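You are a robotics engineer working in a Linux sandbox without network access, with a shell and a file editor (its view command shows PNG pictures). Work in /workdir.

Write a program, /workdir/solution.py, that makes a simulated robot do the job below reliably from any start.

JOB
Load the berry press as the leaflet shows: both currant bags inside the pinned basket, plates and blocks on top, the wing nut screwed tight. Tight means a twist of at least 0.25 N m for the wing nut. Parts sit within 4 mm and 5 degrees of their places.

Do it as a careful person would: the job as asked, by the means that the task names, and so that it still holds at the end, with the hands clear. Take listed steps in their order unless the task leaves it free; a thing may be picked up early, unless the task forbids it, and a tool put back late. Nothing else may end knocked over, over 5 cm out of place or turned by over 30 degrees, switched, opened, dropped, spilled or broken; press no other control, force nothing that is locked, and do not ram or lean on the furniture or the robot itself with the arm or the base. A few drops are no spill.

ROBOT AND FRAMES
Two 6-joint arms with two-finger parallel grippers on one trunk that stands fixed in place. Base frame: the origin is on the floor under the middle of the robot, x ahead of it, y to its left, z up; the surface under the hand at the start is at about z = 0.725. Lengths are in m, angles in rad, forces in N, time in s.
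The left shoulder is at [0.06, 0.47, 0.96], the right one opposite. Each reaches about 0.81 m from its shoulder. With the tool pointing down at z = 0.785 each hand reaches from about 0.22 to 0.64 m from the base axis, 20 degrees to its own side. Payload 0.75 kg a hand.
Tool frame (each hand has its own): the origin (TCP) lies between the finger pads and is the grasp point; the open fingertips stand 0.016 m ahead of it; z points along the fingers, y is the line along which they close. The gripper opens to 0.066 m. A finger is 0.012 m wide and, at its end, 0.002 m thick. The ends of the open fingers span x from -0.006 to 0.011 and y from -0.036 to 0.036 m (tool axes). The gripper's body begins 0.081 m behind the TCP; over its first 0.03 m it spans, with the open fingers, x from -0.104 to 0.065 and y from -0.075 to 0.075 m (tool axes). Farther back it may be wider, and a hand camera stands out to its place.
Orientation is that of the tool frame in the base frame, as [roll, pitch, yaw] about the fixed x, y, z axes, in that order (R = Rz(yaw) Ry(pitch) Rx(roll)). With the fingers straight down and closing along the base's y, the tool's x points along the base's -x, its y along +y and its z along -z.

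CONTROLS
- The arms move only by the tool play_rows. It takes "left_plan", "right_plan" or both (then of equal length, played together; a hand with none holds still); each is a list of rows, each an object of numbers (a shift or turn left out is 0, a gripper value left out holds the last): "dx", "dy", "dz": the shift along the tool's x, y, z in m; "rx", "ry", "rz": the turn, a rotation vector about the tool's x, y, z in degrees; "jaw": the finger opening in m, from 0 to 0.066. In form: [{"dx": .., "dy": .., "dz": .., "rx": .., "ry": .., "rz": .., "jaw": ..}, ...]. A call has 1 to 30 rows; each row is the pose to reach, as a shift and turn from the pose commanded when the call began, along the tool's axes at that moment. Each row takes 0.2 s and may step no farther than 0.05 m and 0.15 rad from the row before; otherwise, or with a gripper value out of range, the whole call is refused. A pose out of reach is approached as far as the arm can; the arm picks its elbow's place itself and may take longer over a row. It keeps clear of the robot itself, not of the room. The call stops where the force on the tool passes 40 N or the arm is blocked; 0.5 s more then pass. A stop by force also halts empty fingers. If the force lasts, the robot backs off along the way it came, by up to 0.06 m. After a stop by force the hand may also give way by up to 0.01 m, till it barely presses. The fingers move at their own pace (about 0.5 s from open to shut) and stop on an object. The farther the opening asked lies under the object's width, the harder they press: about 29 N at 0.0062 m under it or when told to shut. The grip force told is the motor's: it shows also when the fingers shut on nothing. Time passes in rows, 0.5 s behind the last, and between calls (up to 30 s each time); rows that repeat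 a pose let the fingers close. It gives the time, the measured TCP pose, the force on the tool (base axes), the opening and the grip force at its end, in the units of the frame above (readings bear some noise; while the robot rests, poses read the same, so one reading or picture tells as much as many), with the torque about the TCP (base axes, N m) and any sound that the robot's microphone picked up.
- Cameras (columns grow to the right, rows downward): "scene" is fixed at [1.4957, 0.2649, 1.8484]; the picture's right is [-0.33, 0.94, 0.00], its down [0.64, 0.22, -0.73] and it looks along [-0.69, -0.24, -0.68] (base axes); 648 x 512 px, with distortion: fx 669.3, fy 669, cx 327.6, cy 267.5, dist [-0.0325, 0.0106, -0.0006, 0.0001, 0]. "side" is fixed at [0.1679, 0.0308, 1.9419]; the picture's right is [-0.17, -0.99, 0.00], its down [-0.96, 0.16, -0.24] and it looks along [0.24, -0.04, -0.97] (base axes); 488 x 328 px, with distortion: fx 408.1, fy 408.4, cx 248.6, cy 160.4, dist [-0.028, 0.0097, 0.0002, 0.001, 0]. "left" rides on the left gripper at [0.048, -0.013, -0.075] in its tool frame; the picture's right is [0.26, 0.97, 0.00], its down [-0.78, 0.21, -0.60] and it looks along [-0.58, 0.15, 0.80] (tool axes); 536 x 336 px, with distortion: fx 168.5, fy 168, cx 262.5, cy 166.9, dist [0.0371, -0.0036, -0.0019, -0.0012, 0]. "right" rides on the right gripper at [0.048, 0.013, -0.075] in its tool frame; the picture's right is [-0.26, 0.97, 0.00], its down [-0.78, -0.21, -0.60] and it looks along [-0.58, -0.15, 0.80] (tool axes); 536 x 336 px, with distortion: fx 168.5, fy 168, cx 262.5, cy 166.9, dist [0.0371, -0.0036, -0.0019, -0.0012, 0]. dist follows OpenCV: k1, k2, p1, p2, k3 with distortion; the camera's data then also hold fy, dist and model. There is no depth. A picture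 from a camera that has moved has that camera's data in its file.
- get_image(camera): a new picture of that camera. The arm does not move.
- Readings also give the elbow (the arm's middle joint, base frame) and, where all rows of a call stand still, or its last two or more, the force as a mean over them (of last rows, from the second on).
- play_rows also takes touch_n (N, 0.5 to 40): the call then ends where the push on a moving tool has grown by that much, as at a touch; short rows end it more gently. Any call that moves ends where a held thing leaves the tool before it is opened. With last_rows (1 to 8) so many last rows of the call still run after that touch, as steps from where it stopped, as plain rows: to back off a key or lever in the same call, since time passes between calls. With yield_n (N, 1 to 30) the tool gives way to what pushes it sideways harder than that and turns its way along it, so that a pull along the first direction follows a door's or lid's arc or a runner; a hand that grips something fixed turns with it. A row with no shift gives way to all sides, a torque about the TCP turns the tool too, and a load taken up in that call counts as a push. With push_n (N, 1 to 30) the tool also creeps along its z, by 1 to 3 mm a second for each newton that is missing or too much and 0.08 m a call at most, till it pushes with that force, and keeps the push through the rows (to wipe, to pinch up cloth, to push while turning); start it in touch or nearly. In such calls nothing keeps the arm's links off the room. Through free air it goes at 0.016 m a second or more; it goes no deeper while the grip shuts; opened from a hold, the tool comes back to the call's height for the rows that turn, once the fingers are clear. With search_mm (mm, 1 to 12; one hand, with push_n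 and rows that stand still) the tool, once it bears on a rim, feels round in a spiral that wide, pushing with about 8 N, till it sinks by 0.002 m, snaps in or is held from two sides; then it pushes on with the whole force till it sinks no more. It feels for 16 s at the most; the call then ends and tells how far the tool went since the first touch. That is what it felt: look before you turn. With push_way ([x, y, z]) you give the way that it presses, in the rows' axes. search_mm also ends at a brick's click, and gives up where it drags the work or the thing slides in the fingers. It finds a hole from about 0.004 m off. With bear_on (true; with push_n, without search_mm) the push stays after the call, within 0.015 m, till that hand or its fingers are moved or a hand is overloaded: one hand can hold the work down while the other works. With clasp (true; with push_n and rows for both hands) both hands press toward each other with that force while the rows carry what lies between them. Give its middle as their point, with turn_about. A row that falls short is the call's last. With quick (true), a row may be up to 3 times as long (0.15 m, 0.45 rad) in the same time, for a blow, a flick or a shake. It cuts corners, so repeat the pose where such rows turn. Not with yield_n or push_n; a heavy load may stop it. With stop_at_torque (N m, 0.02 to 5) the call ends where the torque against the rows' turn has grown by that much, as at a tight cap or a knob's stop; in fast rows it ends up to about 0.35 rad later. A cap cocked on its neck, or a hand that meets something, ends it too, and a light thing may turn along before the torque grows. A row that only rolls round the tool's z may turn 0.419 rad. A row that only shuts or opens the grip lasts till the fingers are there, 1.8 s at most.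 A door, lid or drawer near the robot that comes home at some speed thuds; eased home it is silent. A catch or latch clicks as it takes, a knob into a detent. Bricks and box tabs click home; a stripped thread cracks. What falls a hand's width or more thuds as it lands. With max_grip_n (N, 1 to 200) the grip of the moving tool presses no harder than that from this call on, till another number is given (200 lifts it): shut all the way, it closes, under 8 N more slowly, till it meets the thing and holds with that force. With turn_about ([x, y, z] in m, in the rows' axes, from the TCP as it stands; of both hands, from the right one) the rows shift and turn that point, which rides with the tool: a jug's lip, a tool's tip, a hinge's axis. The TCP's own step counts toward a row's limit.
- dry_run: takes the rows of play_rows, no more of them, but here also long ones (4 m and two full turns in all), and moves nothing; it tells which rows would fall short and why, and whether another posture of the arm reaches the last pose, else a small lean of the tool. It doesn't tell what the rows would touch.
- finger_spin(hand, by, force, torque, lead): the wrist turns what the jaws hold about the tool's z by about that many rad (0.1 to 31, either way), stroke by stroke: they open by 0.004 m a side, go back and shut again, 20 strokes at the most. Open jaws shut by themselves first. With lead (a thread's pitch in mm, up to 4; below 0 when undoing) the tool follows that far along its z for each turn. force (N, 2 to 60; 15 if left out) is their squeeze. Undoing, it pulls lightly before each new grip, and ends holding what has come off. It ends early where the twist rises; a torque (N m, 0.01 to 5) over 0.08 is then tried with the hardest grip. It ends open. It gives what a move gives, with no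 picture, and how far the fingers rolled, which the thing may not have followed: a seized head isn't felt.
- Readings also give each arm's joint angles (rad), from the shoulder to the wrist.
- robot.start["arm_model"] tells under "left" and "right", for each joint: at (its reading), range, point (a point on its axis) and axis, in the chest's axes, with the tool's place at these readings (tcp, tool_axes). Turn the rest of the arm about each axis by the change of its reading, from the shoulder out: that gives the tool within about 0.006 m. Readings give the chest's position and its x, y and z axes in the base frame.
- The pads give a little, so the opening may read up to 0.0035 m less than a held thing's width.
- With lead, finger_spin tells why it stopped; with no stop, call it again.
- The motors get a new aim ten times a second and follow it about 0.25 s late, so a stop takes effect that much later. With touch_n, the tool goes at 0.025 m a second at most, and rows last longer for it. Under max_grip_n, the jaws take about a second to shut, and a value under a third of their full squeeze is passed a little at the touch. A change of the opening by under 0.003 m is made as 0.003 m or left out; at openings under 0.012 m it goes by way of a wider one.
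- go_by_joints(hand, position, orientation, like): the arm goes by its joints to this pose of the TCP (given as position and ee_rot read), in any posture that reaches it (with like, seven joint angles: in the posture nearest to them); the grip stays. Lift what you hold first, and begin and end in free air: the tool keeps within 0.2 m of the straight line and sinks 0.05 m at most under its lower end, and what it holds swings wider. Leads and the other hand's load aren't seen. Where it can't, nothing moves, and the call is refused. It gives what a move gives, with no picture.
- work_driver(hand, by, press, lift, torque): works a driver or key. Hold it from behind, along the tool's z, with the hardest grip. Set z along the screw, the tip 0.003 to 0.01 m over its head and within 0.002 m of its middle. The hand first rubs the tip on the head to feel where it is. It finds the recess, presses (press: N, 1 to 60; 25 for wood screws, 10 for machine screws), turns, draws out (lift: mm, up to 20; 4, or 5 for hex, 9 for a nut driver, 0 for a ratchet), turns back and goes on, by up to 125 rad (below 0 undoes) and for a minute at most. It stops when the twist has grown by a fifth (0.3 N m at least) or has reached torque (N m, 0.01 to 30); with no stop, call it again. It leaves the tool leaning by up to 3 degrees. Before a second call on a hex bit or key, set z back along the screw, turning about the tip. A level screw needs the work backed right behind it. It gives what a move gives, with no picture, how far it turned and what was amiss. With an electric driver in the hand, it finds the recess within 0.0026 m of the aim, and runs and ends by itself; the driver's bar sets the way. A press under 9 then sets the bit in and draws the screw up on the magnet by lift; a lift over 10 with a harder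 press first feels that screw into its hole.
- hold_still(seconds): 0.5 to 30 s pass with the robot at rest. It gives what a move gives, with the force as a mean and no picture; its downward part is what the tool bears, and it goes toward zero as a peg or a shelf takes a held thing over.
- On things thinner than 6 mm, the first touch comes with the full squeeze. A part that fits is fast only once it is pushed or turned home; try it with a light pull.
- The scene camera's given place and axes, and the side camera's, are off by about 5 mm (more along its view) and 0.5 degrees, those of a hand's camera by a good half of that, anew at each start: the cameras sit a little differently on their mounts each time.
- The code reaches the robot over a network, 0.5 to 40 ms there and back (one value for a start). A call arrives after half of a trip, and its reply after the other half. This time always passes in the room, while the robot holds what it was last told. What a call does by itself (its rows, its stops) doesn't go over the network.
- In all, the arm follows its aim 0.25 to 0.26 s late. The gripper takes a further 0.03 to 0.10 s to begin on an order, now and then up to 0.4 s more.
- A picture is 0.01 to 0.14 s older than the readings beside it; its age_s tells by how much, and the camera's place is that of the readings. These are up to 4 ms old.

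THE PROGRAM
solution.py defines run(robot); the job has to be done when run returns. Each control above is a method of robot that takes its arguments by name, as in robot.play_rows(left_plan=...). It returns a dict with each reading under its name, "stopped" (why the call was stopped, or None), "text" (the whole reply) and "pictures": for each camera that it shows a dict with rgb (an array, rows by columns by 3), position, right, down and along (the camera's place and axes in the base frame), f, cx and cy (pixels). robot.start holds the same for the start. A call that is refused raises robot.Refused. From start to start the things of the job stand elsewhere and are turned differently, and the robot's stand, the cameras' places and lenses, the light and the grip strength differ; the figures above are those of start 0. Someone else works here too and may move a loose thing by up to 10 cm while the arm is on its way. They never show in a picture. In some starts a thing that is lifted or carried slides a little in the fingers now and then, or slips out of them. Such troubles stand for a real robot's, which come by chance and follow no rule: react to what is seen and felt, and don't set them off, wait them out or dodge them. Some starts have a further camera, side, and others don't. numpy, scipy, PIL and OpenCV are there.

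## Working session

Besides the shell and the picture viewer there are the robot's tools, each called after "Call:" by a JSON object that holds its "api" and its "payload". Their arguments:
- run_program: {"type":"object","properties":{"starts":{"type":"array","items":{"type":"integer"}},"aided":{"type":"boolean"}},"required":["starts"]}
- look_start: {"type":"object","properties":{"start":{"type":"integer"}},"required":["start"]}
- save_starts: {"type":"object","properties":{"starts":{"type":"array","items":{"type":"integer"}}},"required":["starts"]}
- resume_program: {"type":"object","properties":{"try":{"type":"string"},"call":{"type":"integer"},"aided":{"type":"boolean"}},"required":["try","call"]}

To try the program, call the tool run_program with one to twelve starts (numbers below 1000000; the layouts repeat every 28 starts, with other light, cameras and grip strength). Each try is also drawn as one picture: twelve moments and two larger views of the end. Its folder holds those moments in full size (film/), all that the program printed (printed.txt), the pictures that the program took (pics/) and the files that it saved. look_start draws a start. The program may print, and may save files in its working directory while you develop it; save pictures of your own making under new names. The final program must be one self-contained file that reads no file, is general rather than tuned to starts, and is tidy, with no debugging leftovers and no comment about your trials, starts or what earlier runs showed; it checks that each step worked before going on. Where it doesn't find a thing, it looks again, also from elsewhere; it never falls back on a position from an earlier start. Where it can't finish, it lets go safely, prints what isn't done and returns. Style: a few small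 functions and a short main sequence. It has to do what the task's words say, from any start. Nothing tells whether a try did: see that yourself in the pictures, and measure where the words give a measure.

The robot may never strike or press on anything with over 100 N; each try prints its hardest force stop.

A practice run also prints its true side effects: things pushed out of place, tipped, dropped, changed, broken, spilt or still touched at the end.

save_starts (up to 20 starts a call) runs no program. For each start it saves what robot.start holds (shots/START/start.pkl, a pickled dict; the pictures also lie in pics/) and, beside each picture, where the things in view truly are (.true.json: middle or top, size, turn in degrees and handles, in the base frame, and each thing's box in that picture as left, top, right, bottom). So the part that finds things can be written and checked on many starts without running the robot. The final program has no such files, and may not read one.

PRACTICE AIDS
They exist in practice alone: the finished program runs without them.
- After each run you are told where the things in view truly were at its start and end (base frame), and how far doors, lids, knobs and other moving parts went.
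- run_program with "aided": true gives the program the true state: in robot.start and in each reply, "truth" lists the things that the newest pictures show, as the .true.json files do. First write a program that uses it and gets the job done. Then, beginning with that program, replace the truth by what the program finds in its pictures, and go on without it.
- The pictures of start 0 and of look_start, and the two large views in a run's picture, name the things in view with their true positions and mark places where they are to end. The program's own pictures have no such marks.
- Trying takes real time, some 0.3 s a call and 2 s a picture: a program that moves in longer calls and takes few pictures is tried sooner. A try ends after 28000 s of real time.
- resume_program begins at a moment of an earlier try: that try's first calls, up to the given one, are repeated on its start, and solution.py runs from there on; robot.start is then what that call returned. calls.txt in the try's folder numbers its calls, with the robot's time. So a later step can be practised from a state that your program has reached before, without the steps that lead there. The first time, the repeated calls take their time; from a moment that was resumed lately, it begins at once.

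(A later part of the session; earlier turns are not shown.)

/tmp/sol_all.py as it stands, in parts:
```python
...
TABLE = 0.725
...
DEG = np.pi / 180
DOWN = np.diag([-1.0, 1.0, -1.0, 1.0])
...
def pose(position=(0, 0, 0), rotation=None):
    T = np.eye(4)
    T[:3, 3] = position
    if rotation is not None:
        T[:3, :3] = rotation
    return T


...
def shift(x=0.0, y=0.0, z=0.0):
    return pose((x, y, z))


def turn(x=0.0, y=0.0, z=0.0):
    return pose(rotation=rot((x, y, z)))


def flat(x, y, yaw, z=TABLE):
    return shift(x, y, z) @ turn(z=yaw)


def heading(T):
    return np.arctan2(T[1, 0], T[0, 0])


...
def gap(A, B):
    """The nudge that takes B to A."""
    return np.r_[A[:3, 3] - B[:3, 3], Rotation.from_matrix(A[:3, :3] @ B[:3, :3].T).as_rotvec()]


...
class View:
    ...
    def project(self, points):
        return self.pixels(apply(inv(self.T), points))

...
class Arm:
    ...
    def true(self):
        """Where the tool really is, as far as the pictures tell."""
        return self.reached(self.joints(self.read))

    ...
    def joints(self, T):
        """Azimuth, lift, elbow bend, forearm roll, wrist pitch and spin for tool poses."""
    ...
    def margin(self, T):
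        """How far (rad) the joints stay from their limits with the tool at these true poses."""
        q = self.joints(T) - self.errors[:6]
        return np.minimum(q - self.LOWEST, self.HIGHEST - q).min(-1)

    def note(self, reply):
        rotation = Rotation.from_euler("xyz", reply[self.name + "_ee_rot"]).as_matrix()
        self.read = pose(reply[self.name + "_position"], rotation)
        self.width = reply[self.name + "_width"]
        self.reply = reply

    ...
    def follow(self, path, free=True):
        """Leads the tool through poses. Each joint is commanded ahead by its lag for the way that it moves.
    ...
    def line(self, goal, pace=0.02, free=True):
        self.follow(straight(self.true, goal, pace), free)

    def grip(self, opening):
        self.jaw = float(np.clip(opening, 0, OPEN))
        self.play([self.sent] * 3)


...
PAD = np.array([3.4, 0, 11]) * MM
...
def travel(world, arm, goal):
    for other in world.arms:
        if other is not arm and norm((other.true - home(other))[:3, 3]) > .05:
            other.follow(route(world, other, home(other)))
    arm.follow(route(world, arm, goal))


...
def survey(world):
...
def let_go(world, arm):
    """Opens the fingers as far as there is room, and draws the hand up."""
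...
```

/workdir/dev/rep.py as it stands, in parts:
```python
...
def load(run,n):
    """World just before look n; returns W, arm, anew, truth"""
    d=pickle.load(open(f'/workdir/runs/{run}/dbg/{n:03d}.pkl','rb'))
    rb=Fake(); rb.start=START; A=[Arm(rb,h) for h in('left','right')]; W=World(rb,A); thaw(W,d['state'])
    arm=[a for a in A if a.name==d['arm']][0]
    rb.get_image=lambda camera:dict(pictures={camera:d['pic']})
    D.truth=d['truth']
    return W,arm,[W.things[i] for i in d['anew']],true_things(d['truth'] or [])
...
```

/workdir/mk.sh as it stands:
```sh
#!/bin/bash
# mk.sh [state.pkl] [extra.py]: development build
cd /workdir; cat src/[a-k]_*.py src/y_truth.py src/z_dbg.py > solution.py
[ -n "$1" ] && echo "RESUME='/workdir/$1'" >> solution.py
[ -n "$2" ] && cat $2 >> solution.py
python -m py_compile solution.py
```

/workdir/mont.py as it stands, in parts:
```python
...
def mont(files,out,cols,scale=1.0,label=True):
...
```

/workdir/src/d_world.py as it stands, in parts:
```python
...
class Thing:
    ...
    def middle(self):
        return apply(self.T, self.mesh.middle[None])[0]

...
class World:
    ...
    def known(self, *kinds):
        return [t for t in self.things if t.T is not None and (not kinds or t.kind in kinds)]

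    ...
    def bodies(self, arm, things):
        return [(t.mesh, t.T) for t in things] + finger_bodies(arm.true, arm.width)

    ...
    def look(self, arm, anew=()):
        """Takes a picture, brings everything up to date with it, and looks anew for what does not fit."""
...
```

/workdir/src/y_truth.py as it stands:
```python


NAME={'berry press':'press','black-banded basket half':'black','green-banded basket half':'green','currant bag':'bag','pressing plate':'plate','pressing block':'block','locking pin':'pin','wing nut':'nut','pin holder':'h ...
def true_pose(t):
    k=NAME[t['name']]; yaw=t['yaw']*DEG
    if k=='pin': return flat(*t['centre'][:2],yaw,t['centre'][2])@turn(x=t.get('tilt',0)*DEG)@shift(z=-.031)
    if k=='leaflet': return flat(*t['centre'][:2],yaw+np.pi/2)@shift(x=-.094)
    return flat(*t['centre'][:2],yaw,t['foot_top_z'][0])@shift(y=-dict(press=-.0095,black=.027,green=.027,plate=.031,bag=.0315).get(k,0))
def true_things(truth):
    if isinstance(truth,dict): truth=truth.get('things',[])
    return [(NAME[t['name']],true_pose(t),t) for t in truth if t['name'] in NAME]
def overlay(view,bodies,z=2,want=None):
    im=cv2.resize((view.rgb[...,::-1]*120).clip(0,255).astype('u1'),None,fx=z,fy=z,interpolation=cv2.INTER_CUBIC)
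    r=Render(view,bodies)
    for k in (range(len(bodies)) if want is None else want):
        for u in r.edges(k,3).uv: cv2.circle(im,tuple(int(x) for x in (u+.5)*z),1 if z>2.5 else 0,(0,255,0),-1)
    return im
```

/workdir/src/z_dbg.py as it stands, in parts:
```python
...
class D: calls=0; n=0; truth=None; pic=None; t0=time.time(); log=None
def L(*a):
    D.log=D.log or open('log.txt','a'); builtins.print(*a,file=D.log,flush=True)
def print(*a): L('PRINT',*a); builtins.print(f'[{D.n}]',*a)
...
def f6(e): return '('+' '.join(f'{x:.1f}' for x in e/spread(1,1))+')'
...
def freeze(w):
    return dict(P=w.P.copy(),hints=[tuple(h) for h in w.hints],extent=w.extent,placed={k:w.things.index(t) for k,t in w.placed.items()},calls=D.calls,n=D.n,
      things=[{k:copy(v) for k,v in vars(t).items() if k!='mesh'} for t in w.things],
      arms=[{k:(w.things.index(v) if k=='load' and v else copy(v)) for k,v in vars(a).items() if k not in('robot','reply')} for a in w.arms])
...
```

```bash
cd /workdir; cut -c1-170 runs/017_start21/log.txt | sed 's/hand ([^)]*)//' | awk 'NR<=95'
```

```text
>> fetch_press c243 
102 c247 176s r [367 -38 289] w65.8 pre:0.40 bla:0.43 gre:0.46 bag:0.42 bag:0.29 pla:0.61 pin:0.60
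>> install c247 pin | last pin1:(-1.1 -1.0 0.6 -0.2 0.5 13.3)est(-77.7 0.2 91.4 -0.3 -0.5 80.7)
103 c250 182s l [327 347 169] w66.0 hol:0.76 nut:0.66 pin:0.64
>> take c250 pin left cost 4.1 seat None contact [ 0.  0. 51.] toolz [-0.0, -0.87, -0.5] spare 0.016 rough True
104 c252 186s l [312 313 103] w32.0 hol:0.72 pin:0.61
105 c254 188s l [312 313  72] w32.0 hol:0.73 pin:0.49
106 c258 191s l [312 316  82] w14.3 hol:0.74 *pin:0.59 
>> lower c258 
107 c261 197s l [348 177  49] w14.3 *pin:0.41  goal (-1.6 -1.4 27.9 -0.7 1.5 -0.3)
108 c263 199s l [350 176  27] w14.3 *pin:0.37  goal (1.8 -3.1 7.1 0.0 -0.0 -0.6)
109 c265 200s l [350 178  20] w14.3 *pin:0.39  goal (1.4 -0.5 -0.0 0.2 -0.3 -0.4)
>> let_go c265 
110 c268 203s l [350 179  67] w36.3 pin:0.63
>> install c268 pin | last pin1:(-1.1 -1.0 0.6 -0.2 0.5 13.3)est(-77.7 0.2 91.4 -0.3 -0.5 80.7)
111 c270 209s l [361 179 168] w66.0 hol:0.79 pin:0.64
>> take c270 pin left cost 1.5 seat (0, 160) contact [ 0.  0. 52.] toolz [-0.0, -0.91, -0.42] spare 0.016 rough False
112 c273 217s l [345 174  65] w32.0 pin:0.68
113 c275 218s l [346 173  34] w32.0 pin:0.59
114 c279 221s l [348 171  45] w14.3 *pin:0.46 
>> lower c279 
115 c282 229s l [ 397 -109  207] w14.3 pre:0.50 gre:0.56 *pin:0.52  goal (-2.3 0.9 56.1 -0.1 1.7 -0.3)
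116 c284 231s l [ 398 -110  206] w14.3 pre:0.40 gre:0.59 *pin:0.51  goal (-0.5 0.8 54.8 0.0 0.6 0.2)
117 c286 234s l [ 398 -111  195] w14.3 pre:0.41 gre:0.47 *pin:0.48  goal (-0.2 -0.2 43.9 -0.1 0.4 0.1)
118 c288 236s l [ 398 -112  186] w14.3 pre:0.48 gre:0.41 *pin:0.46  goal (1.0 -1.3 35.4 -0.3 -0.2 -0.1)
119 c290 240s l [ 398 -110  170] w14.3 pre:0.45 gre:0.31 *pin:0.47  goal (1.3 0.1 19.4 -0.4 -0.5 -0.0)
120 c292 243s l [ 397 -111  157] w14.3 pre:0.51 gre:0.25 *pin:0.52  goal (0.4 -0.1 6.1 0.2 0.4 -0.2)
121 c294 246s l [ 398 -111  151] w14.3 pre:0.45 gre:0.25 *pin:0.49  goal (0.7 -0.4 0.8 -0.4 -0.0 -0.2)
>> let_go c294 
122 c297 249s l [ 396 -110  194] w36.3 pre:0.46 gre:0.40 pin:0.49
>> install c297 plate | last pin0:(-0.2 -0.1 0.3 0.1 1.1 -43.8)est(76.6 0.9 91.7 -1.3 -0.7 159.8)
123 c301 258s r [ 381 -217  183] w65.8 pla:0.63
>> take c301 plate right cost 0.7 seat (0, 0) contact [18. 29. 22.] toolz [-0.26, 0.0, -0.97] spare 0.016 rough False
124 c304 264s r [ 382 -232   85] w29.8 pla:0.60
125 c306 266s r [ 381 -231   53] w29.8 pla:0.55
126 c310 269s r [ 379 -233   56] w12.9 *pla:0.39 
>> lower c310 
127 c312 274s r [443 -52 200] w12.9 pre:0.32 bla:0.39 gre:0.50 bag:0.52 *pla:0.37  goal (12.1 -1.3 61.2 -0.1 1.0 -0.1)
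128 c314 277s r [431 -52 166] w12.9 pre:0.40 bla:0.37 gre:0.54 bag:0.52 *pla:0.45  goal (-0.0 -2.6 27.1 -1.2 1.1 0.3)
129 c316 280s r [433 -51 172] w12.9 pre:0.36 bla:0.39 gre:0.53 bag:0.52 *pla:0.39  goal (2.0 -1.2 32.9 -0.6 0.1 0.4)
130 c318 283s r [431 -51 167] w12.9 pre:0.36 bla:0.39 gre:0.52 bag:0.52 *pla:0.42  goal (0.7 -1.7 28.9 -0.3 -0.3 0.3)
131 c320 286s r [430 -50 170] w12.9 pre:0.38 bla:0.41 gre:0.53 bag:0.54 bag:0.08 *pla:0.41  goal (-0.8 -0.6 31.5 0.1 0.5 0.1)
132 c322 289s r [432 -48 171] w12.9 pre:0.36 bla:0.41 gre:0.52 bag:0.53 bag:0.11 *pla:0.40  goal (0.8 0.7 32.6 0.3 0.1 0.3)
133 c324 292s r [430 -49 169] w12.9 pre:0.38 bla:0.43 gre:0.52 bag:0.49 bag:0.11 *pla:0.40  goal (-0.5 0.1 30.7 0.2 0.1 -0.1)
134 c326 295s r [431 -49 165] w12.9 pre:0.34 bla:0.33 gre:0.51 bag:0.51 bag:0.08 *pla:0.40  goal (-0.4 0.4 27.8 1.3 0.0 0.1)
>> lower c326 
135 c328 299s r [442 -48 200] w12.9 pre:0.30 bla:0.36 gre:0.51 bag:0.54 bag:0.32 *pla:0.44  goal (10.6 1.5 62.6 0.7 0.7 -0.1)
136 c330 301s r [431 -48 173] w12.9 pre:0.34 bla:0.48 gre:0.52 bag:0.51 bag:0.11 *pla:0.43  goal (-0.2 0.6 35.5 0.4 0.6 0.2)
137 c332 303s r [431 -49 173] w12.9 pre:0.34 bla:0.46 gre:0.54 bag:0.52 bag:0.12 *pla:0.45  goal (0.2 -0.6 35.0 0.1 0.3 0.2)
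138 c334 306s r [432 -49 173] w12.9 pre:0.33 bla:0.44 gre:0.53 bag:0.50 bag:0.09 *pla:0.46  goal (1.9 -0.6 35.0 -0.3 -0.0 -0.2)
139 c336 309s r [431 -48 169] w12.9 pre:0.36 bla:0.49 gre:0.53 bag:0.53 bag:0.08 *pla:0.45  goal (-0.1 0.7 31.1 0.6 0.2 0.3)
140 c338 312s r [431 -48 169] w12.9 pre:0.33 bla:0.49 gre:0.54 bag:0.50 bag:0.11 *pla:0.45  goal (0.4 0.4 31.0 0.5 0.0 0.3)
141 c340 315s r [432 -48 164] w13.0 pre:0.31 bla:0.35 gre:0.53 bag:0.48 bag:0.11 *pla:0.35  goal (1.9 1.4 26.2 1.6 -0.6 -0.1)
>> lower c340 
142 c342 320s r [446 -48 200] w12.9 pre:0.30 bla:0.38 gre:0.51 bag:0.49 bag:0.47 *pla:0.40  goal (15.2 2.1 62.8 2.0 -0.2 -0.0)
143 c344 322s r [434 -50 173] w12.9 pre:0.33 bla:0.43 gre:0.54 bag:0.51 bag:0.06 *pla:0.41  goal (3.3 -0.2 35.0 0.7 -0.1 -0.4)
144 c346 324s r [434 -48 178] w12.9 pre:0.31 bla:0.45 gre:0.52 bag:0.55 bag:0.12 *pla:0.43  goal (3.1 0.8 39.8 0.5 -0.0 -0.1)
145 c348 327s r [430 -49 166] w12.9 pre:0.37 bla:0.46 gre:0.54 bag:0.48 *pla:0.45  goal (-0.8 -0.6 28.5 0.5 0.3 0.1)
146 c350 330s r [430 -49 170] w12.9 pre:0.34 bla:0.48 gre:0.55 bag:0.54 bag:0.13 *pla:0.45  goal (-0.9 0.0 32.1 0.4 0.2 0.2)
147 c352 332s r [430 -49 169] w12.9 pre:0.34 bla:0.50 gre:0.53 bag:0.50 *pla:0.44  goal (-0.3 -0.1 31.3 0.4 0.1 0.2)
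148 c354 335s r [432 -49 165] w12.9 pre:0.34 bla:0.36 gre:0.55 bag:0.45 *pla:0.41  goal (1.3 0.2 27.1 1.3 -0.6 -0.0)
>> lower c354 
149 c356 339s r [442 -49 195] w12.9 pre:0.29 bla:0.44 gre:0.49 bag:0.57 bag:0.43 *pla:0.47  goal (11.1 -0.3 56.7 0.2 0.2 0.1)
150 c358 341s r [433 -47 176] w12.9 pre:0.34 bla:0.51 gre:0.53 bag:0.52 bag:0.17 *pla:0.46  goal (2.5 2.2 38.4 0.4 -0.1 -0.4)
151 c360 344s r [432 -48 177] w12.9 pre:0.33 bla:0.50 gre:0.51 bag:0.50 bag:0.11 *pla:0.45  goal (1.4 0.9 38.8 0.3 -0.1 -0.0)
152 c362 346s r [430 -50 167] w12.9 pre:0.34 bla:0.49 gre:0.47 bag:0.48 *pla:0.42  goal (-0.3 -1.2 28.6 -0.1 -0.0 -0.1)
153 c364 349s r [430 -50 167] w12.9 pre:0.34 bla:0.48 gre:0.49 bag:0.48 *pla:0.45  goal (-0.9 -1.2 29.1 -0.1 0.2 -0.1)
154 c366 352s r [430 -49 169] w12.9 pre:0.33 bla:0.49 gre:0.51 bag:0.49 *pla:0.45  goal (-1.0 -0.4 30.6 -0.0 0.2 -0.1)
155 c368 355s r [431 -49 157] w12.9 pre:0.31 bla:0.44 gre:0.49 bag:0.46 *pla:0.41  goal (-0.2 -0.5 19.1 -0.2 0.2 0.2)
156 c370 359s r [433 -49 151] w12.9 pre:0.27 bla:0.16 gre:0.16 bag:0.37 bag:0.13 *pla:0.31  goal (2.9 0.1 12.4 0.4 -0.8 0.0)
157 c372 362s r [433 -49 150] w12.9 pre:0.28 bla:0.22 gre:0.36 bag:0.42 *pla:0.33  goal (2.1 0.0 11.6 0.1 -0.5 0.1)
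158 c374 365s r [433 -49 150] w12.8 pre:0.30 bla:0.28 gre:0.38 bag:0.40 bag:0.20 *pla:0.37  goal (1.7 0.5 10.7 0.2 -0.6 -0.0)
159 c376 368s r [433 -49 149] w12.9 pre:0.29 bla:0.26 gre:0.36 bag:0.41 bag:0.22 *pla:0.36  goal (1.6 1.1 9.5 0.2 -0.4 0.2)
160 c378 371s r [433 -49 148] w12.9 pre:0.31 bla:0.30 gre:0.43 bag:0.42 *pla:0.33  goal (1.0 1.6 8.7 0.6 -0.1 -0.2)
161 c380 375s r [433 -49 148] w12.9 pre:0.29 bla:0.33 gre:0.45 bag:0.41 bag:0.25 *pla:0.40  goal (1.3 1.5 8.1 0.4 -0.5 -0.3)
162 c382 378s r [434 -49 145] w12.8 pre:0.29 bla:0.26 gre:0.31 bag:0.35 bag:0.19 *pla:0.31  goal (2.1 1.5 5.4 0.8 -0.6 -0.2)
PRINT Trying again: the plate does not go down into its place
>> recover c382 
>> lower c382 
163 c384 386s r [ 522 -164   64] w12.9 *pla:0.43  goal (-0.7 -1.6 29.1 -3.4 2.9 -1.2)
164 c386 388s r [ 522 -162   45] w12.9 *pla:0.42  goal (0.0 1.4 11.6 -0.1 0.6 -0.0)
165 c388 391s r [ 522 -165   35] w12.9 *pla:0.49  goal (1.2 -0.7 1.4 0.2 -0.2 0.1)
>> let_go c388 
>> install c390 plate | last pin0:(-1.2 -0.9 -0.1 -0.2 1.5 -45.3)est(77.6 2.7 92.1 -1.6 -1.3 161.3)
166 c392 401s r [ 510 -149  180] w65.9 pla:0.58 blo:0.73
>> take c392 plate right cost 0.7 seat (0, 0) contact [18. 29. 22.] toolz [-0.26, 0.0, -0.97] spare 0.016 rough False
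167 c394 406s r [ 522 -166   82] w29.9 pla:0.54
168 c396 407s r [ 525 -166   51] w29.9 pla:0.51
169 c400 411s r [ 520 -166   60] w12.9 *pla:0.47 
>> lower c400 
170 c402 416s r [443 -50 194] w12.9 pre:0.31 bla:0.40 gre:0.47 bag:0.51 bag:0.27 *pla:0.36  goal (9.9 -2.0 55.6 -2.2 0.6 0.2)
171 c404 418s r [434 -49 178] w12.9 pre:0.32 bla:0.42 gre:0.52 bag:0.58 bag:0.20 *pla:0.35  goal (1.8 -0.5 39.8 -0.6 -0.0 0.3)
172 c406 421s r [432 -48 169] w12.9 pre:0.34 bla:0.44 gre:0.53 bag:0.55 bag:0.17 *pla:0.38  goal (-0.8 0.7 31.2 0.3 0.3 0.1)
173 c408 423s r [432 -50 170] w12.9 pre:0.37 bla:0.41 gre:0.52 bag:0.52 bag:0.19 *pla:0.36  goal (-0.0 -0.5 31.4 -0.1 0.1 -0.2)
174 c410 427s r [434 -48 165] w12.9 pre:0.33 bla:0.31 gre:0.48 bag:0.52 bag:0.13 *pla:0.37  goal (1.8 2.0 26.9 1.1 -0.7 0.1)
```

```bash
cd /workdir; cat > /tmp/t.py <<'E'
from rep import *
ims=[]
for n in (134,141,155,161):
    W,arm,anew,TT=load('017_start21',n)
    v=W.look(arm,anew); t=arm.load
    P=[T for k,T,_ in TT if k=='black'][0]; Q=min([T for k,T,_ in TT if k=='plate'],key=lambda T:norm((T-t.T)[:3,3]))
    print(n,'true',f6(gap(inv(P)@Q,np.eye(4))),'est',f6(gap(inv(W.placed['black',0].T)@t.T,np.eye(4))),[tt for k,T,tt in TT if T is Q])
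    ims.append(overlay(v,W.bodies(arm,W.known()),3)[100:700,350:1250])
mont(ims,'v/a.png',2)
E
./py /tmp/t.py;  cut -c1-170 runs/017_start21/log.txt | sed 's/hand ([^)]*)//; s/pre:[0-9.]* //; s/bag:[0-9.]* //g' | tail -n 62
```

```text
134 true (-3.4 -0.9 96.0 0.0 0.0 -1.0) est (-0.4 -0.1 100.2 0.2 1.3 0.1) [{'name': 'pressing plate', 'centre': [0.439, -0.03, 0.874], 'size': [0.11, 0.048, 0.034], 'yaw': -89.0, 'tilt': 3, 'foot_top_z': [0.854, 0.894]}]
141 true (-4.9 1.2 91.0 0.0 0.0 -2.0) est (-1.4 2.2 98.6 0.8 1.5 -0.1) [{'name': 'pressing plate', 'centre': [0.441, -0.03, 0.874], 'size': [0.11, 0.048, 0.034], 'yaw': -90.0, 'tilt': 7, 'foot_top_z': [0.85, 0.898]}]
155 true (-1.4 -1.0 88.0 0.0 0.0 -1.0) est (0.5 0.1 91.4 0.0 -0.3 0.2) [{'name': 'pressing plate', 'centre': [0.439, -0.033, 0.866], 'size': [0.11, 0.048, 0.034], 'yaw': -89.0, 'tilt': 3, 'foot_top_z': [0.847, 0.884]}]
161 true (-1.8 1.1 83.0 0.0 0.0 -2.0) est (-1.5 1.7 80.3 0.7 0.3 -0.3) [{'name': 'pressing plate', 'centre': [0.443, -0.032, 0.858], 'size': [0.11, 0.048, 0.034], 'yaw': -89.0, 'tilt': 3, 'foot_top_z': [0.84, 0.877]}]
286 c653 744s r [ 438 -386   80] w38.0 blo:0.71
287 c655 745s r [ 441 -385   48] w38.0 blo:0.69
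288 c659 747s r [ 437 -383   61] w20.8 *blo:0.56 
>> lower c659 
289 c662 755s r [379  -2 197] w20.8 bla:0.40 gre:0.43 pla:0.31 pla:0.47 *blo:0.36 pin:0.58  goal (-2.1 10.7 34.1 0.3 0.
290 c664 757s r [381 -12 174] w20.8 bla:0.40 gre:0.45 pla:0.24 pla:0.33 *blo:0.37 pin:0.59  goal (-1.1 0.9 11.3 -0.2 0.1
291 c666 759s r [381 -13 171] w20.8 bla:0.40 gre:0.46 pla:0.26 pla:0.35 *blo:0.42 pin:0.56  goal (-1.1 0.7 8.7 0.3 0.4 
292 c668 761s r [382 -15 170] w20.8 bla:0.41 gre:0.46 pla:0.22 pla:0.32 *blo:0.29 pin:0.51  goal (-0.1 -2.0 8.1 -0.2 0.1
293 c670 763s r [382 -16 170] w20.8 bla:0.40 gre:0.46 pla:0.24 pla:0.30 *blo:0.31 pin:0.46  goal (-0.4 -2.6 8.0 -0.5 0.2
294 c672 764s r [382 -15 170] w20.8 bla:0.42 gre:0.46 pla:0.22 pla:0.34 *blo:0.32 pin:0.55  goal (-0.2 -1.0 8.6 -0.1 0.
295 c674 767s r [383 -14 163] w20.8 bla:0.41 gre:0.45 pla:0.25 pla:0.31 *blo:0.37 pin:0.50  goal (0.1 0.4 1.9 0.5 0.1 -0
>> let_go c674 
296 c677 770s r [381 -16 208] w42.8 bla:0.41 gre:0.47 pla:0.24 pla:0.35 blo:0.44 pin:0.59
>> install c677 block | last block1:(1.0 0.3 -1.7 -1.0 -0.5 -178.5)est(-22.6 1.0 135.7 -0.3 0.6 0.5)
297 c679 775s r [ 257 -195  167] w65.8 blo:0.72
>> take c679 block right cost 3.6 seat None contact [ 0.  0. 17.] toolz [0.28, -0.0, -0.96] spare 0.016 rough True
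298 c681 780s r [ 253 -194   78] w37.8 blo:0.68
299 c683 782s r [ 251 -193   46] w37.8 blo:0.60
300 c687 784s r [ 253 -192   61] w20.9 *blo:0.58 
>> lower c687 
301 c689 786s r [ 264 -209   57] w20.9 *blo:0.60  goal (1.2 0.2 30.4 -0.1 0.4 -0.0)
302 c691 788s r [ 263 -210   35] w20.8 *blo:0.54  goal (0.0 -0.9 8.3 -0.1 0.6 -0.2)
303 c693 790s r [ 263 -207   27] w20.8 *blo:0.60  goal (0.0 1.7 0.6 0.6 0.6 0.2)
>> let_go c693 
304 c696 792s r [ 263 -209   78] w42.8 blo:0.65
>> install c696 block | last block1:(0.7 0.3 -1.3 -0.9 0.0 -178.5)est(-22.3 1.0 135.3 0.0 0.6 0.5)
305 c698 796s r [ 268 -206  169] w65.8 blo:0.66
>> take c698 block right cost 0.8 seat (0, 0) contact [  0. -24.  17.] toolz [0.0, 0.0, -1.0] spare 0.016 rough False
306 c700 799s r [ 280 -194   78] w37.8 blo:0.69
307 c702 801s r [ 280 -195   46] w37.8 blo:0.69
308 c706 803s r [ 281 -188   57] w20.8 *blo:0.75 
>> lower c706 
309 c709 810s r [371 -67 194] w20.8 bla:0.41 gre:0.37 pla:0.23 pla:0.24 *blo:0.36 blo:0.51 pin:0.61 pin:0.61  goal (-2.1 -9.6 30
310 c711 812s r [371 -61 177] w20.8 bla:0.39 gre:0.33 pla:0.11 pla:0.23 *blo:0.33 blo:0.51 pin:0.61  goal (-1.4 -3.0 14.5 -0.1 -
311 c713 814s r [372 -61 175] w20.8 bla:0.41 gre:0.32 pla:0.12 pla:0.22 *blo:0.32 blo:0.55 pin:0.56  goal (-1.4 -3.3 12.3 -0.2 0
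312 c715 815s r [373 -60 177] w20.8 bla:0.40 gre:0.32 pla:0.12 pla:0.18 *blo:0.32 blo:0.53 pin:0.58  goal (0.3 -2.4 13.8 -0.3 0.
313 c717 817s r [375 -58 171] w20.8 bla:0.40 gre:0.33 pla:0.09 pla:0.20 *blo:0.20 blo:0.54 pin:0.60  goal (1.7 0.5 8.1 0.0 -0.1 
314 c719 819s r [372 -57 170] w20.8 bla:0.41 gre:0.31 pla:0.11 pla:0.20 *blo:0.22 blo:0.56 pin:0.59  goal (-1.0 1.5 7.2 0.0 0.2 
315 c721 820s r [372 -58 170] w20.8 bla:0.40 gre:0.32 pla:0.11 pla:0.19 *blo:0.20 blo:0.55 pin:0.61  goal (-1.3 0.5 6.4 -0.3 0.2
316 c723 822s r [372 -58 170] w20.8 bla:0.39 gre:0.31 pla:0.12 pla:0.19 *blo:0.21 blo:0.54 pin:0.61  goal (-1.6 0.4 6.6 -0.1 0.3
317 c725 824s r [374 -59 171] w20.8 bla:0.38 gre:0.32 pla:0.10 pla:0.20 *blo:0.22 blo:0.53 pin:0.56  goal (0.1 -0.7 7.3 -0.2 0.1
318 c727 826s r [374 -58 163] w20.8 bla:0.42 gre:0.32 pla:0.08 pla:0.20 *blo:0.19 blo:0.51 pin:0.58  goal (0.3 0.4 -0.0 0.1 0.2 
>> let_go c727 
319 c730 829s r [374 -59 212] w42.8 bla:0.38 gre:0.37 pla:0.23 pla:0.18 blo:0.20 blo:0.51 pin:0.66 pin:0.59
>> install c730 nut | last block0:(-0.6 0.8 0.2 0.5 -0.7 0.5)est(21.0 1.0 133.8 -0.5 0.7 2.5)
320 c734 836s l [497 337 175] w66.0 nut:0.64
>> take c734 nut left cost 0.3 seat (0, 220) contact [ 0.  0. 25.] toolz [-0.34, 0.0, -0.94] spare 0.016 rough False
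321 c737 842s l [488 334  86] w47.0 nut:0.56
322 c739 843s l [489 335  56] w47.0 nut:0.55
323 c743 846s l [485 336  57] w29.6 *nut:0.46 
>> lower c743 
324 c746 852s l [399 -32 223] w29.6 bla:0.43 gre:0.51 pla:0.32 pla:0.21 blo:0.41 blo:0.36 *nut:0.44 pin:0.51  goal (-1.5 2.9 11.0
325 c748 854s l [398 -34 232] w29.6 bla:0.45 gre:0.51 pla:0.33 pla:0.21 blo:0.46 blo:0.40 *nut:0.44 pin:0.52  goal (-2.4 -0.1 19.9
326 c750 856s l [402 -33 231] w29.6 bla:0.44 gre:0.51 pla:0.28 pla:0.21 blo:0.45 blo:0.36 *nut:0.46 pin:0.55  goal (1.8 1.1 19.2 
327 c752 858s l [400 -34 231] w29.6 bla:0.42 gre:0.52 pla:0.26 pla:0.21 blo:0.44 blo:0.36 *nut:0.49 pin:0.57  goal (-0.6 -0.1 19.2
328 c754 860s l [400 -33 210] w29.6 bla:0.40 gre:0.51 pla:0.25 pla:0.23 blo:0.44 blo:0.34 *nut:0.44 pin:0.51  goal (-0.7 0.8 -1.4
329 c756 862s l [400 -33 212] w29.6 bla:0.42 gre:0.51 pla:0.28 pla:0.23 blo:0.44 blo:0.36 *nut:0.44 pin:0.54  goal (-0.4 0.6 -0.1
330 c758 864s l [400 -34 215] w29.6 bla:0.44 gre:0.53 pla:0.24 pla:0.24 blo:0.44 blo:0.36 *nut:0.45 pin:0.61  goal (0.2 -0.1 3.5 
331 c760 866s l [400 -33 209] w29.6 bla:0.42 gre:0.51 pla:0.27 pla:0.24 blo:0.43 blo:0.31 *nut:0.44 pin:0.51  goal (0.1 0.5 -2.4 
>> let_go c760 
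332 c763 869s l [400 -33 260] w51.6 bla:0.44 gre:0.48 pla:0.26 pla:0.26 blo:0.50 blo:0.36 nut:0.48 pin:0.54
END 872s
```

View /workdir/v/a.png

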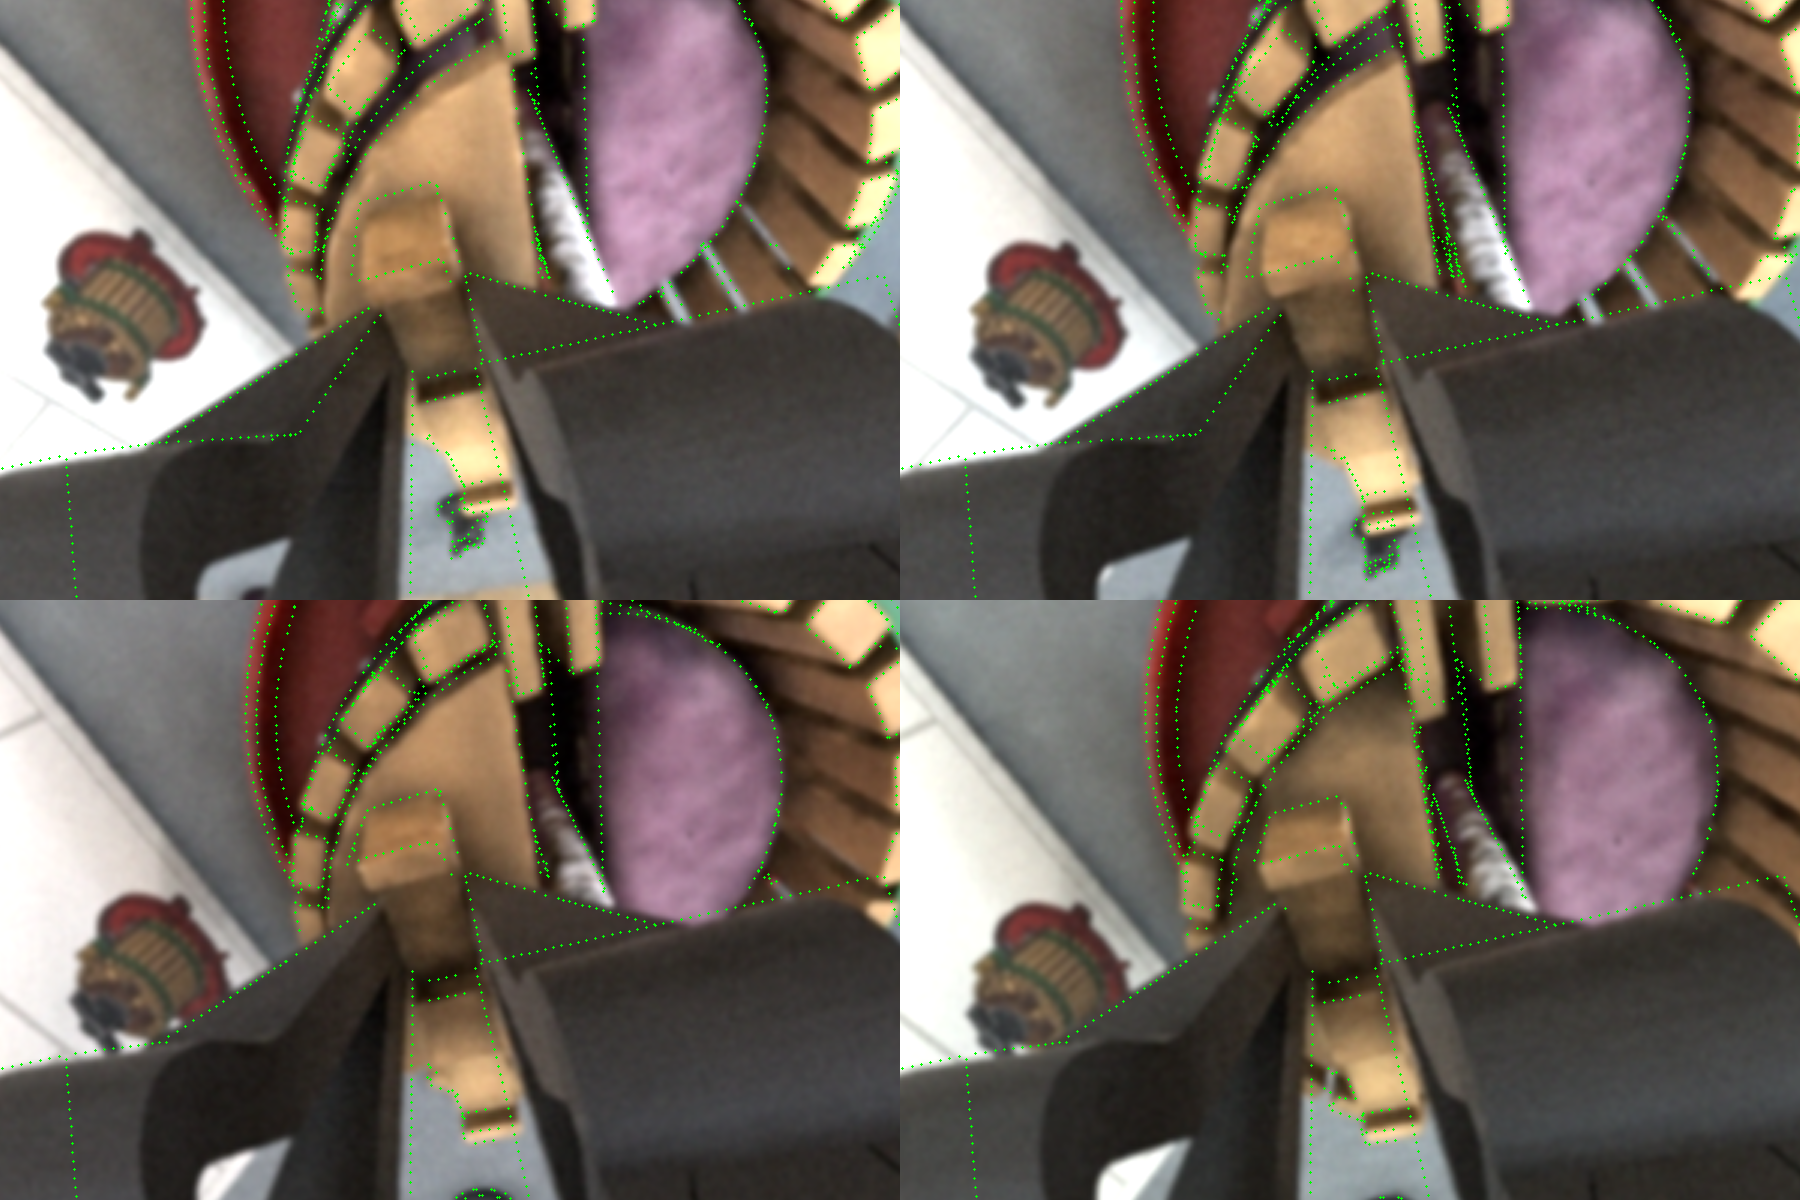

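```bash
cd /workdir; cat > /tmp/t.py <<'E'
from rep import *
ims=[]
for n in (123,124,125,126,127,133):
    W,arm,anew,TT=load('017_start21',n)
    v=W.look(arm,anew); t=arm.load or min(W.known('plate'),key=lambda t:norm(t.middle-arm.true[:3,3]))
    Q=min([(T,tt) for k,T,tt in TT if k=='plate'],key=lambda T:norm((T[0]-t.T)[:3,3]))
    print(n,Q[1],f6(gap(inv(t.T)@arm.true,np.eye(4))))
    u=v.project(t.middle[None])[0]; z=6 if n==123 else 4
    im=overlay(v,W.bodies(arm,W.known()),z); x,y=(u*z).astype(int); y=max(y-40,300)
    ims.append(im[y-300:y+300,x-300:x+300])
mont(ims,'v/a.png',3)
E
./py /tmp/t.py
```

```text
123 {'name': 'pressing plate', 'centre': [0.377, -0.217, 0.742], 'size': [0.11, 0.048, 0.034], 'yaw': -52.0, 'tilt': 0, 'foot_top_z': [0.725, 0.759]} (5.9 38.1 182.8 -78.3 161.9 -0.1)
124 {'name': 'pressing plate', 'centre': [0.377, -0.217, 0.742], 'size': [0.11, 0.048, 0.034], 'yaw': -52.0, 'tilt': 0, 'foot_top_z': [0.725, 0.759]} (18.8 28.9 84.7 -178.0 0.1 23.1)
125 {'name': 'pressing plate', 'centre': [0.377, -0.217, 0.742], 'size': [0.11, 0.048, 0.034], 'yaw': -52.0, 'tilt': 0, 'foot_top_z': [0.725, 0.759]} (17.8 29.4 53.5 -178.0 -0.5 23.6)
126 {'name': 'pressing plate', 'centre': [0.375, -0.217, 0.764], 'size': [0.11, 0.048, 0.034], 'yaw': -51.0, 'tilt': 1, 'foot_top_z': [0.747, 0.782]} (18.7 28.1 34.3 177.9 -0.9 -22.8)
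127 {'name': 'pressing plate', 'centre': [0.45, -0.033, 0.907], 'size': [0.11, 0.048, 0.034], 'yaw': -88.0, 'tilt': 1, 'foot_top_z': [0.889, 0.925]} (16.8 28.0 33.3 -178.4 1.1 23.0)
133 {'name': 'pressing plate', 'centre': [0.438, -0.03, 0.876], 'size': [0.11, 0.048, 0.034], 'yaw': -89.0, 'tilt': 1, 'foot_top_z': [0.859, 0.894]} (15.4 28.0 32.1 -177.5 2.1 22.8)
```

View /workdir/v/a.png

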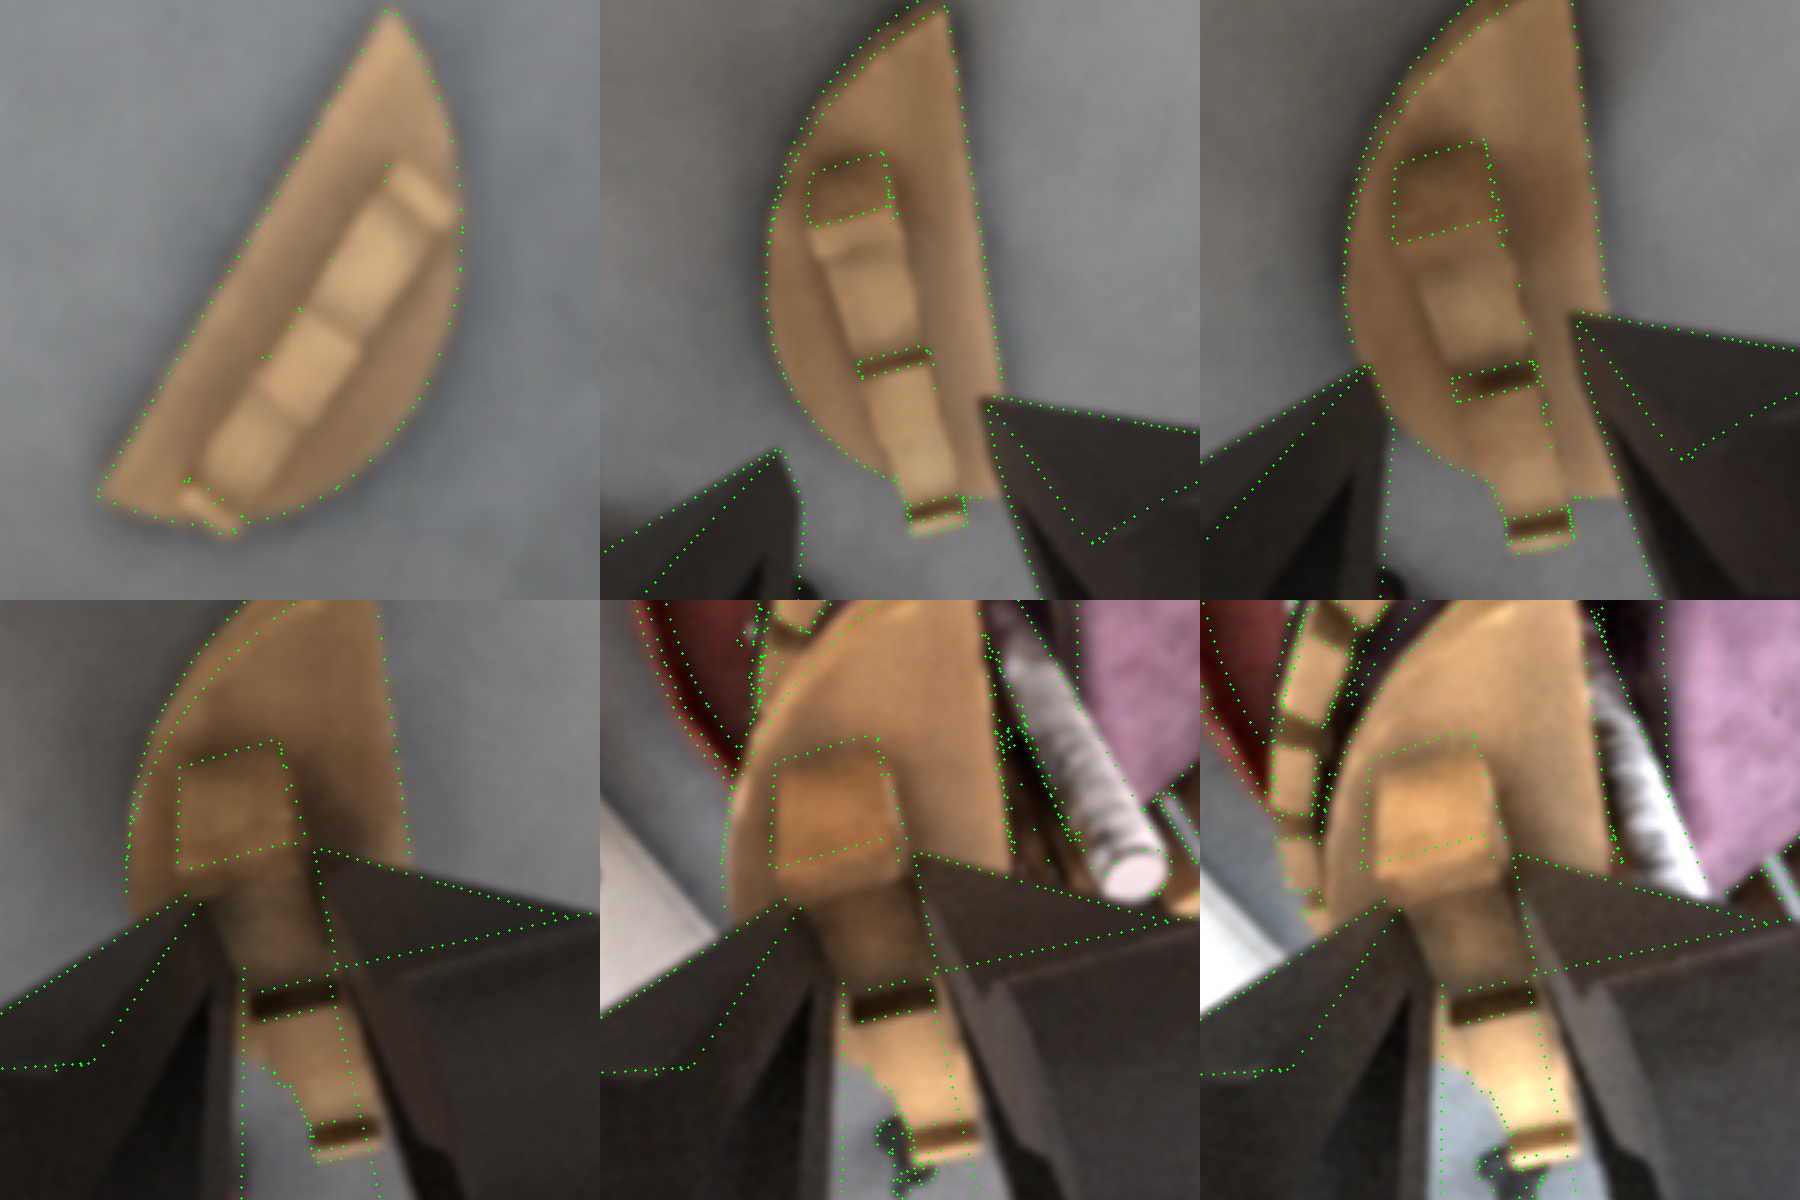

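```bash
cd /workdir; tail -5 runs/017_start21/calls.txt; cat > /tmp/x.py <<'E'
def job(world):
    for a in world.arms: a.note(world.robot.start) if a.name+'_position' in world.robot.start else None
    W=world; survey(W)
    arm=W.arms[0]; nut=W.known('nut')[0]; press=W.things[0]
    arm.note(W.robot.hold_still(seconds=.5)); W.look(arm)
    def tr():
        return [(t['centre'],t['yaw'],t['tilt']) for k,T,t in true_things(D.truth) if k in('nut','press','block')]
    for stroke in range(9):
        arm.jaw=.047
        c=[nut.T@turn(z=a*DEG)@shift(z=.027)@DOWN@pose(-PAD*[.4,1,1]) for a in (-30,0,30,150,180,210)]
        c=[flat(*T[:2,3],heading(T@DOWN),T[2,3])@DOWN for T in c]
        c=[T for T in c if arm.margin(T)>.02]
        T=min(c,key=lambda T:arm.joints(T)[5])
        travel(W,arm,shift(z=.03)@T); W.look(arm)
        T=pose(nut.T[:3,3]-T[:3,3]+[0,0,.038])@T@shift(x=-.0014)
        arm.line(T); arm.grip(0); arm.load,arm.in_hand=nut,inv(arm.true)@nut.T; W.look(arm)
        L('stroke',stroke,arm.joints(arm.read),tr())
        axis=pose(nut.T[:3,3]); start=arm.true; total=0
        while arm.joints(arm.read)[5]<2.5:
            path=[shift(z=-.002-(total+a)/360*.003)@axis@turn(z=-(total+a)*DEG)@inv(axis)@start for a in np.arange(6,31,6)]
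            total+=30; arm.follow(path,False)
            lag=(arm.joints(arm.sent)-arm.joints(arm.read))[5]/DEG; tq=arm.reply['left_ft_torque']
            L(total,'lag %.1f'%lag,tq,arm.reply['left_wrist_force'],'z %.1f'%((arm.true[2,3]-TABLE)*1e3),'w %.1f'%(arm.width*1e3))
            if total%90==0 or abs(tq[2])>.3: W.look(arm); L(tr())
            if abs(tq[2])>.7: break
        W.look(arm); L(tr()); arm.line(arm.true,free=False); let_go(W,arm); W.look(arm); L(tr())
        if abs(tq[2])>.7: break
E
cat > /tmp/t.py <<'E'
from rep import *
W,arm,anew,TT=load('017_start21',332); W.look(arm,anew); D.calls,D.n=763,332
W.placed['nut',0]=W.known('nut')[0]
pickle.dump(freeze(W),open('runs/017_start21/state_end.pkl','wb'))
E
./py /tmp/t.py; ./mk.sh runs/017_start21/state_end.pkl /tmp/x.py
```

```text
761 1332.8 s play_rows
762 1334.6 s play_rows
763 1334.6 s get_image
764 1341.0 s play_rows
765 1343.0 s play_rows
```

Call:
{"api": "resume_program", "payload": {"try": "017_start21", "call": 763, "aided": true}}

```text
start 21: the program ran to its end; ended at 1315 s after 2 calls; force stops 1, the hardest at 50 N; side effects: none; picture: runs/018_start21/film.png
truly, at the start (base frame, m): berry press middle [0.397, -0.037, 0.812], turned -88.0 degrees; black-banded basket half middle [0.25, 0.188, 0.775], turned 82.0 degrees; green-banded basket half middle [0.436, 0.196, 0.775], turned -9.0 degrees; currant bag middle [0.548, -0.389, 0.761], turned -88.0 degrees; pressing plate middle [0.377, -0.217, 0.742], turned -52.0 degrees; pressing block middle [0.251, -0.197, 0.737], turned 145.0 degrees; locking pin middle [0.359, 0.119, 0.733], turned -90.0 degrees; currant bag middle [0.353, -0.343, 0.761], turned -159.0 degrees; pressing plate middle [0.29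, -0.469, 0.742], turned 75.0 degrees; pressing block middle [0.444, -0.366, 0.737], turned -180.0 degrees; locking pin middle [0.317, 0.316, 0.754], turned -155.0 degrees; wing nut middle [0.493, 0.332, 0.745], turned -118.0 degrees; leaflet middle [0.679, -0.08, 0.858], turned -80.0 degrees; pin holder middle [0.278, 0.356, 0.742], turned -23.0 degrees
truly, at the end (base frame, m): berry press middle [0.397, -0.037, 0.812], turned -88.0 degrees; black-banded basket half middle [0.435, -0.035, 0.809], turned -88.0 degrees; green-banded basket half middle [0.377, -0.038, 0.809], turned 93.0 degrees; currant bag middle [0.374, -0.037, 0.795], turned 92.0 degrees; pressing plate middle [0.508, -0.184, 0.742], turned -143.0 degrees; pressing block middle [0.251, -0.197, 0.737], turned 145.0 degrees; locking pin middle [0.402, 0.041, 0.848], turned 7.0 degrees; currant bag middle [0.439, -0.034, 0.795], turned -87.0 degrees; pressing plate middle [0.438, -0.034, 0.848], turned -86.0 degrees; pressing block middle [0.444, -0.366, 0.737], turned -180.0 degrees; locking pin middle [0.409, -0.113, 0.848], turned 41.0 degrees; wing nut middle [0.407, -0.036, 0.913], turned -47.0 degrees; leaflet middle [0.679, -0.08, 0.858], turned -80.0 degrees; enamel jug middle [0.779, -0.589, 0.785], turned -120.0 degrees
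[333] Traceback (most recent call last):
  File "solution.py", line 1484, in run
    try: _run(Spy(robot))
         ~~~~^^^^^^^^^^^^
  File "solution.py", line 1394, in run
    job(world)
    ~~~^^^^^^^
  File "solution.py", line 1500, in job
    T=min(c,key=lambda T:arm.joints(T)[5])
ValueError: min() iterable argument is empty
```

```bash
cd /workdir; cut -c1-230 runs/018_start21/log.txt | sed 's/hand ([^)]*)//; s/pre:[0-9.]* //; s/bag:[0-9.]* //g; s/bla:.*\(.nut\)/\1/' | head -100
```

```text
333 c765 319s l [402 -32 258] w51.6  nut:0.52 pin:0.53
PRINT Traceback (most recent call last):
  File "solution.py", line 1484, in run
    try: _run(Spy(robot))
         ~~~~^^^^^^^^^^^^
  File "solution.py", line 1394, in run
    job(world)
    ~~~^^^^^^^
  File "solution.py", line 1500, in job
    T=min(c,key=lambda T:arm.joints(T)[5])
ValueError: min() iterable argument is empty

END 319s
```

```bash
cd /workdir; sed -i "s/arm=W.arms\[0\]; nut/arm=W.arms[1]; nut/; s/arm.note(W.robot.hold_still(seconds=.5)); W.look(arm)/[a.note(W.robot.hold_still(seconds=.5)) for a in W.arms]; [setattr(t,'T',None) for t in W.known('block')]; W.missing=lambda:[]/; s/left_ft/right_ft/; s/left_wrist/right_wrist/; s/range(9)/range(3)/" /tmp/x.py; ./mk.sh runs/017_start21/state_end.pkl /tmp/x.py
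```

```text
(no output)
```

Call:
{"api": "resume_program", "payload": {"try": "017_start21", "call": 763, "aided": true}}

```text
start 21: the program ran to its end; ended at 1456 s after 92 calls; force stops 0; side effects: none; picture: runs/019_start21/film.png
truly, at the start (base frame, m): berry press middle [0.397, -0.037, 0.812], turned -88.0 degrees; black-banded basket half middle [0.25, 0.188, 0.775], turned 82.0 degrees; green-banded basket half middle [0.436, 0.196, 0.775], turned -9.0 degrees; currant bag middle [0.548, -0.389, 0.761], turned -88.0 degrees; pressing plate middle [0.377, -0.217, 0.742], turned -52.0 degrees; pressing block middle [0.251, -0.197, 0.737], turned 145.0 degrees; locking pin middle [0.359, 0.119, 0.733], turned -90.0 degrees; currant bag middle [0.353, -0.343, 0.761], turned -159.0 degrees; pressing plate middle [0.29, -0.469, 0.742], turned 75.0 degrees; pressing block middle [0.444, -0.366, 0.737], turned -180.0 degrees; locking pin middle [0.317, 0.316, 0.754], turned -155.0 degrees; wing nut middle [0.493, 0.332, 0.745], turned -118.0 degrees; leaflet middle [0.679, -0.08, 0.858], turned -80.0 degrees; pin holder middle [0.278, 0.356, 0.742], turned -23.0 degrees
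truly, at the end (base frame, m): berry press middle [0.397, -0.037, 0.812], turned -88.0 degrees; black-banded basket half middle [0.435, -0.035, 0.809], turned -88.0 degrees; green-banded basket half middle [0.377, -0.038, 0.809], turned 93.0 degrees; currant bag middle [0.374, -0.037, 0.795], turned 92.0 degrees; pressing plate middle [0.508, -0.184, 0.742], turned -143.0 degrees; pressing block middle [0.251, -0.197, 0.737], turned 145.0 degrees; locking pin middle [0.402, 0.041, 0.848], turned 7.0 degrees; currant bag middle [0.439, -0.034, 0.795], turned -87.0 degrees; pressing plate middle [0.438, -0.034, 0.848], turned -86.0 degrees; pressing block middle [0.444, -0.366, 0.737], turned -180.0 degrees; locking pin middle [0.409, -0.113, 0.848], turned 41.0 degrees; wing nut middle [0.407, -0.036, 0.913], turned -47.0 degrees; pin holder middle [0.278, 0.356, 0.742], turned -23.0 degrees
```

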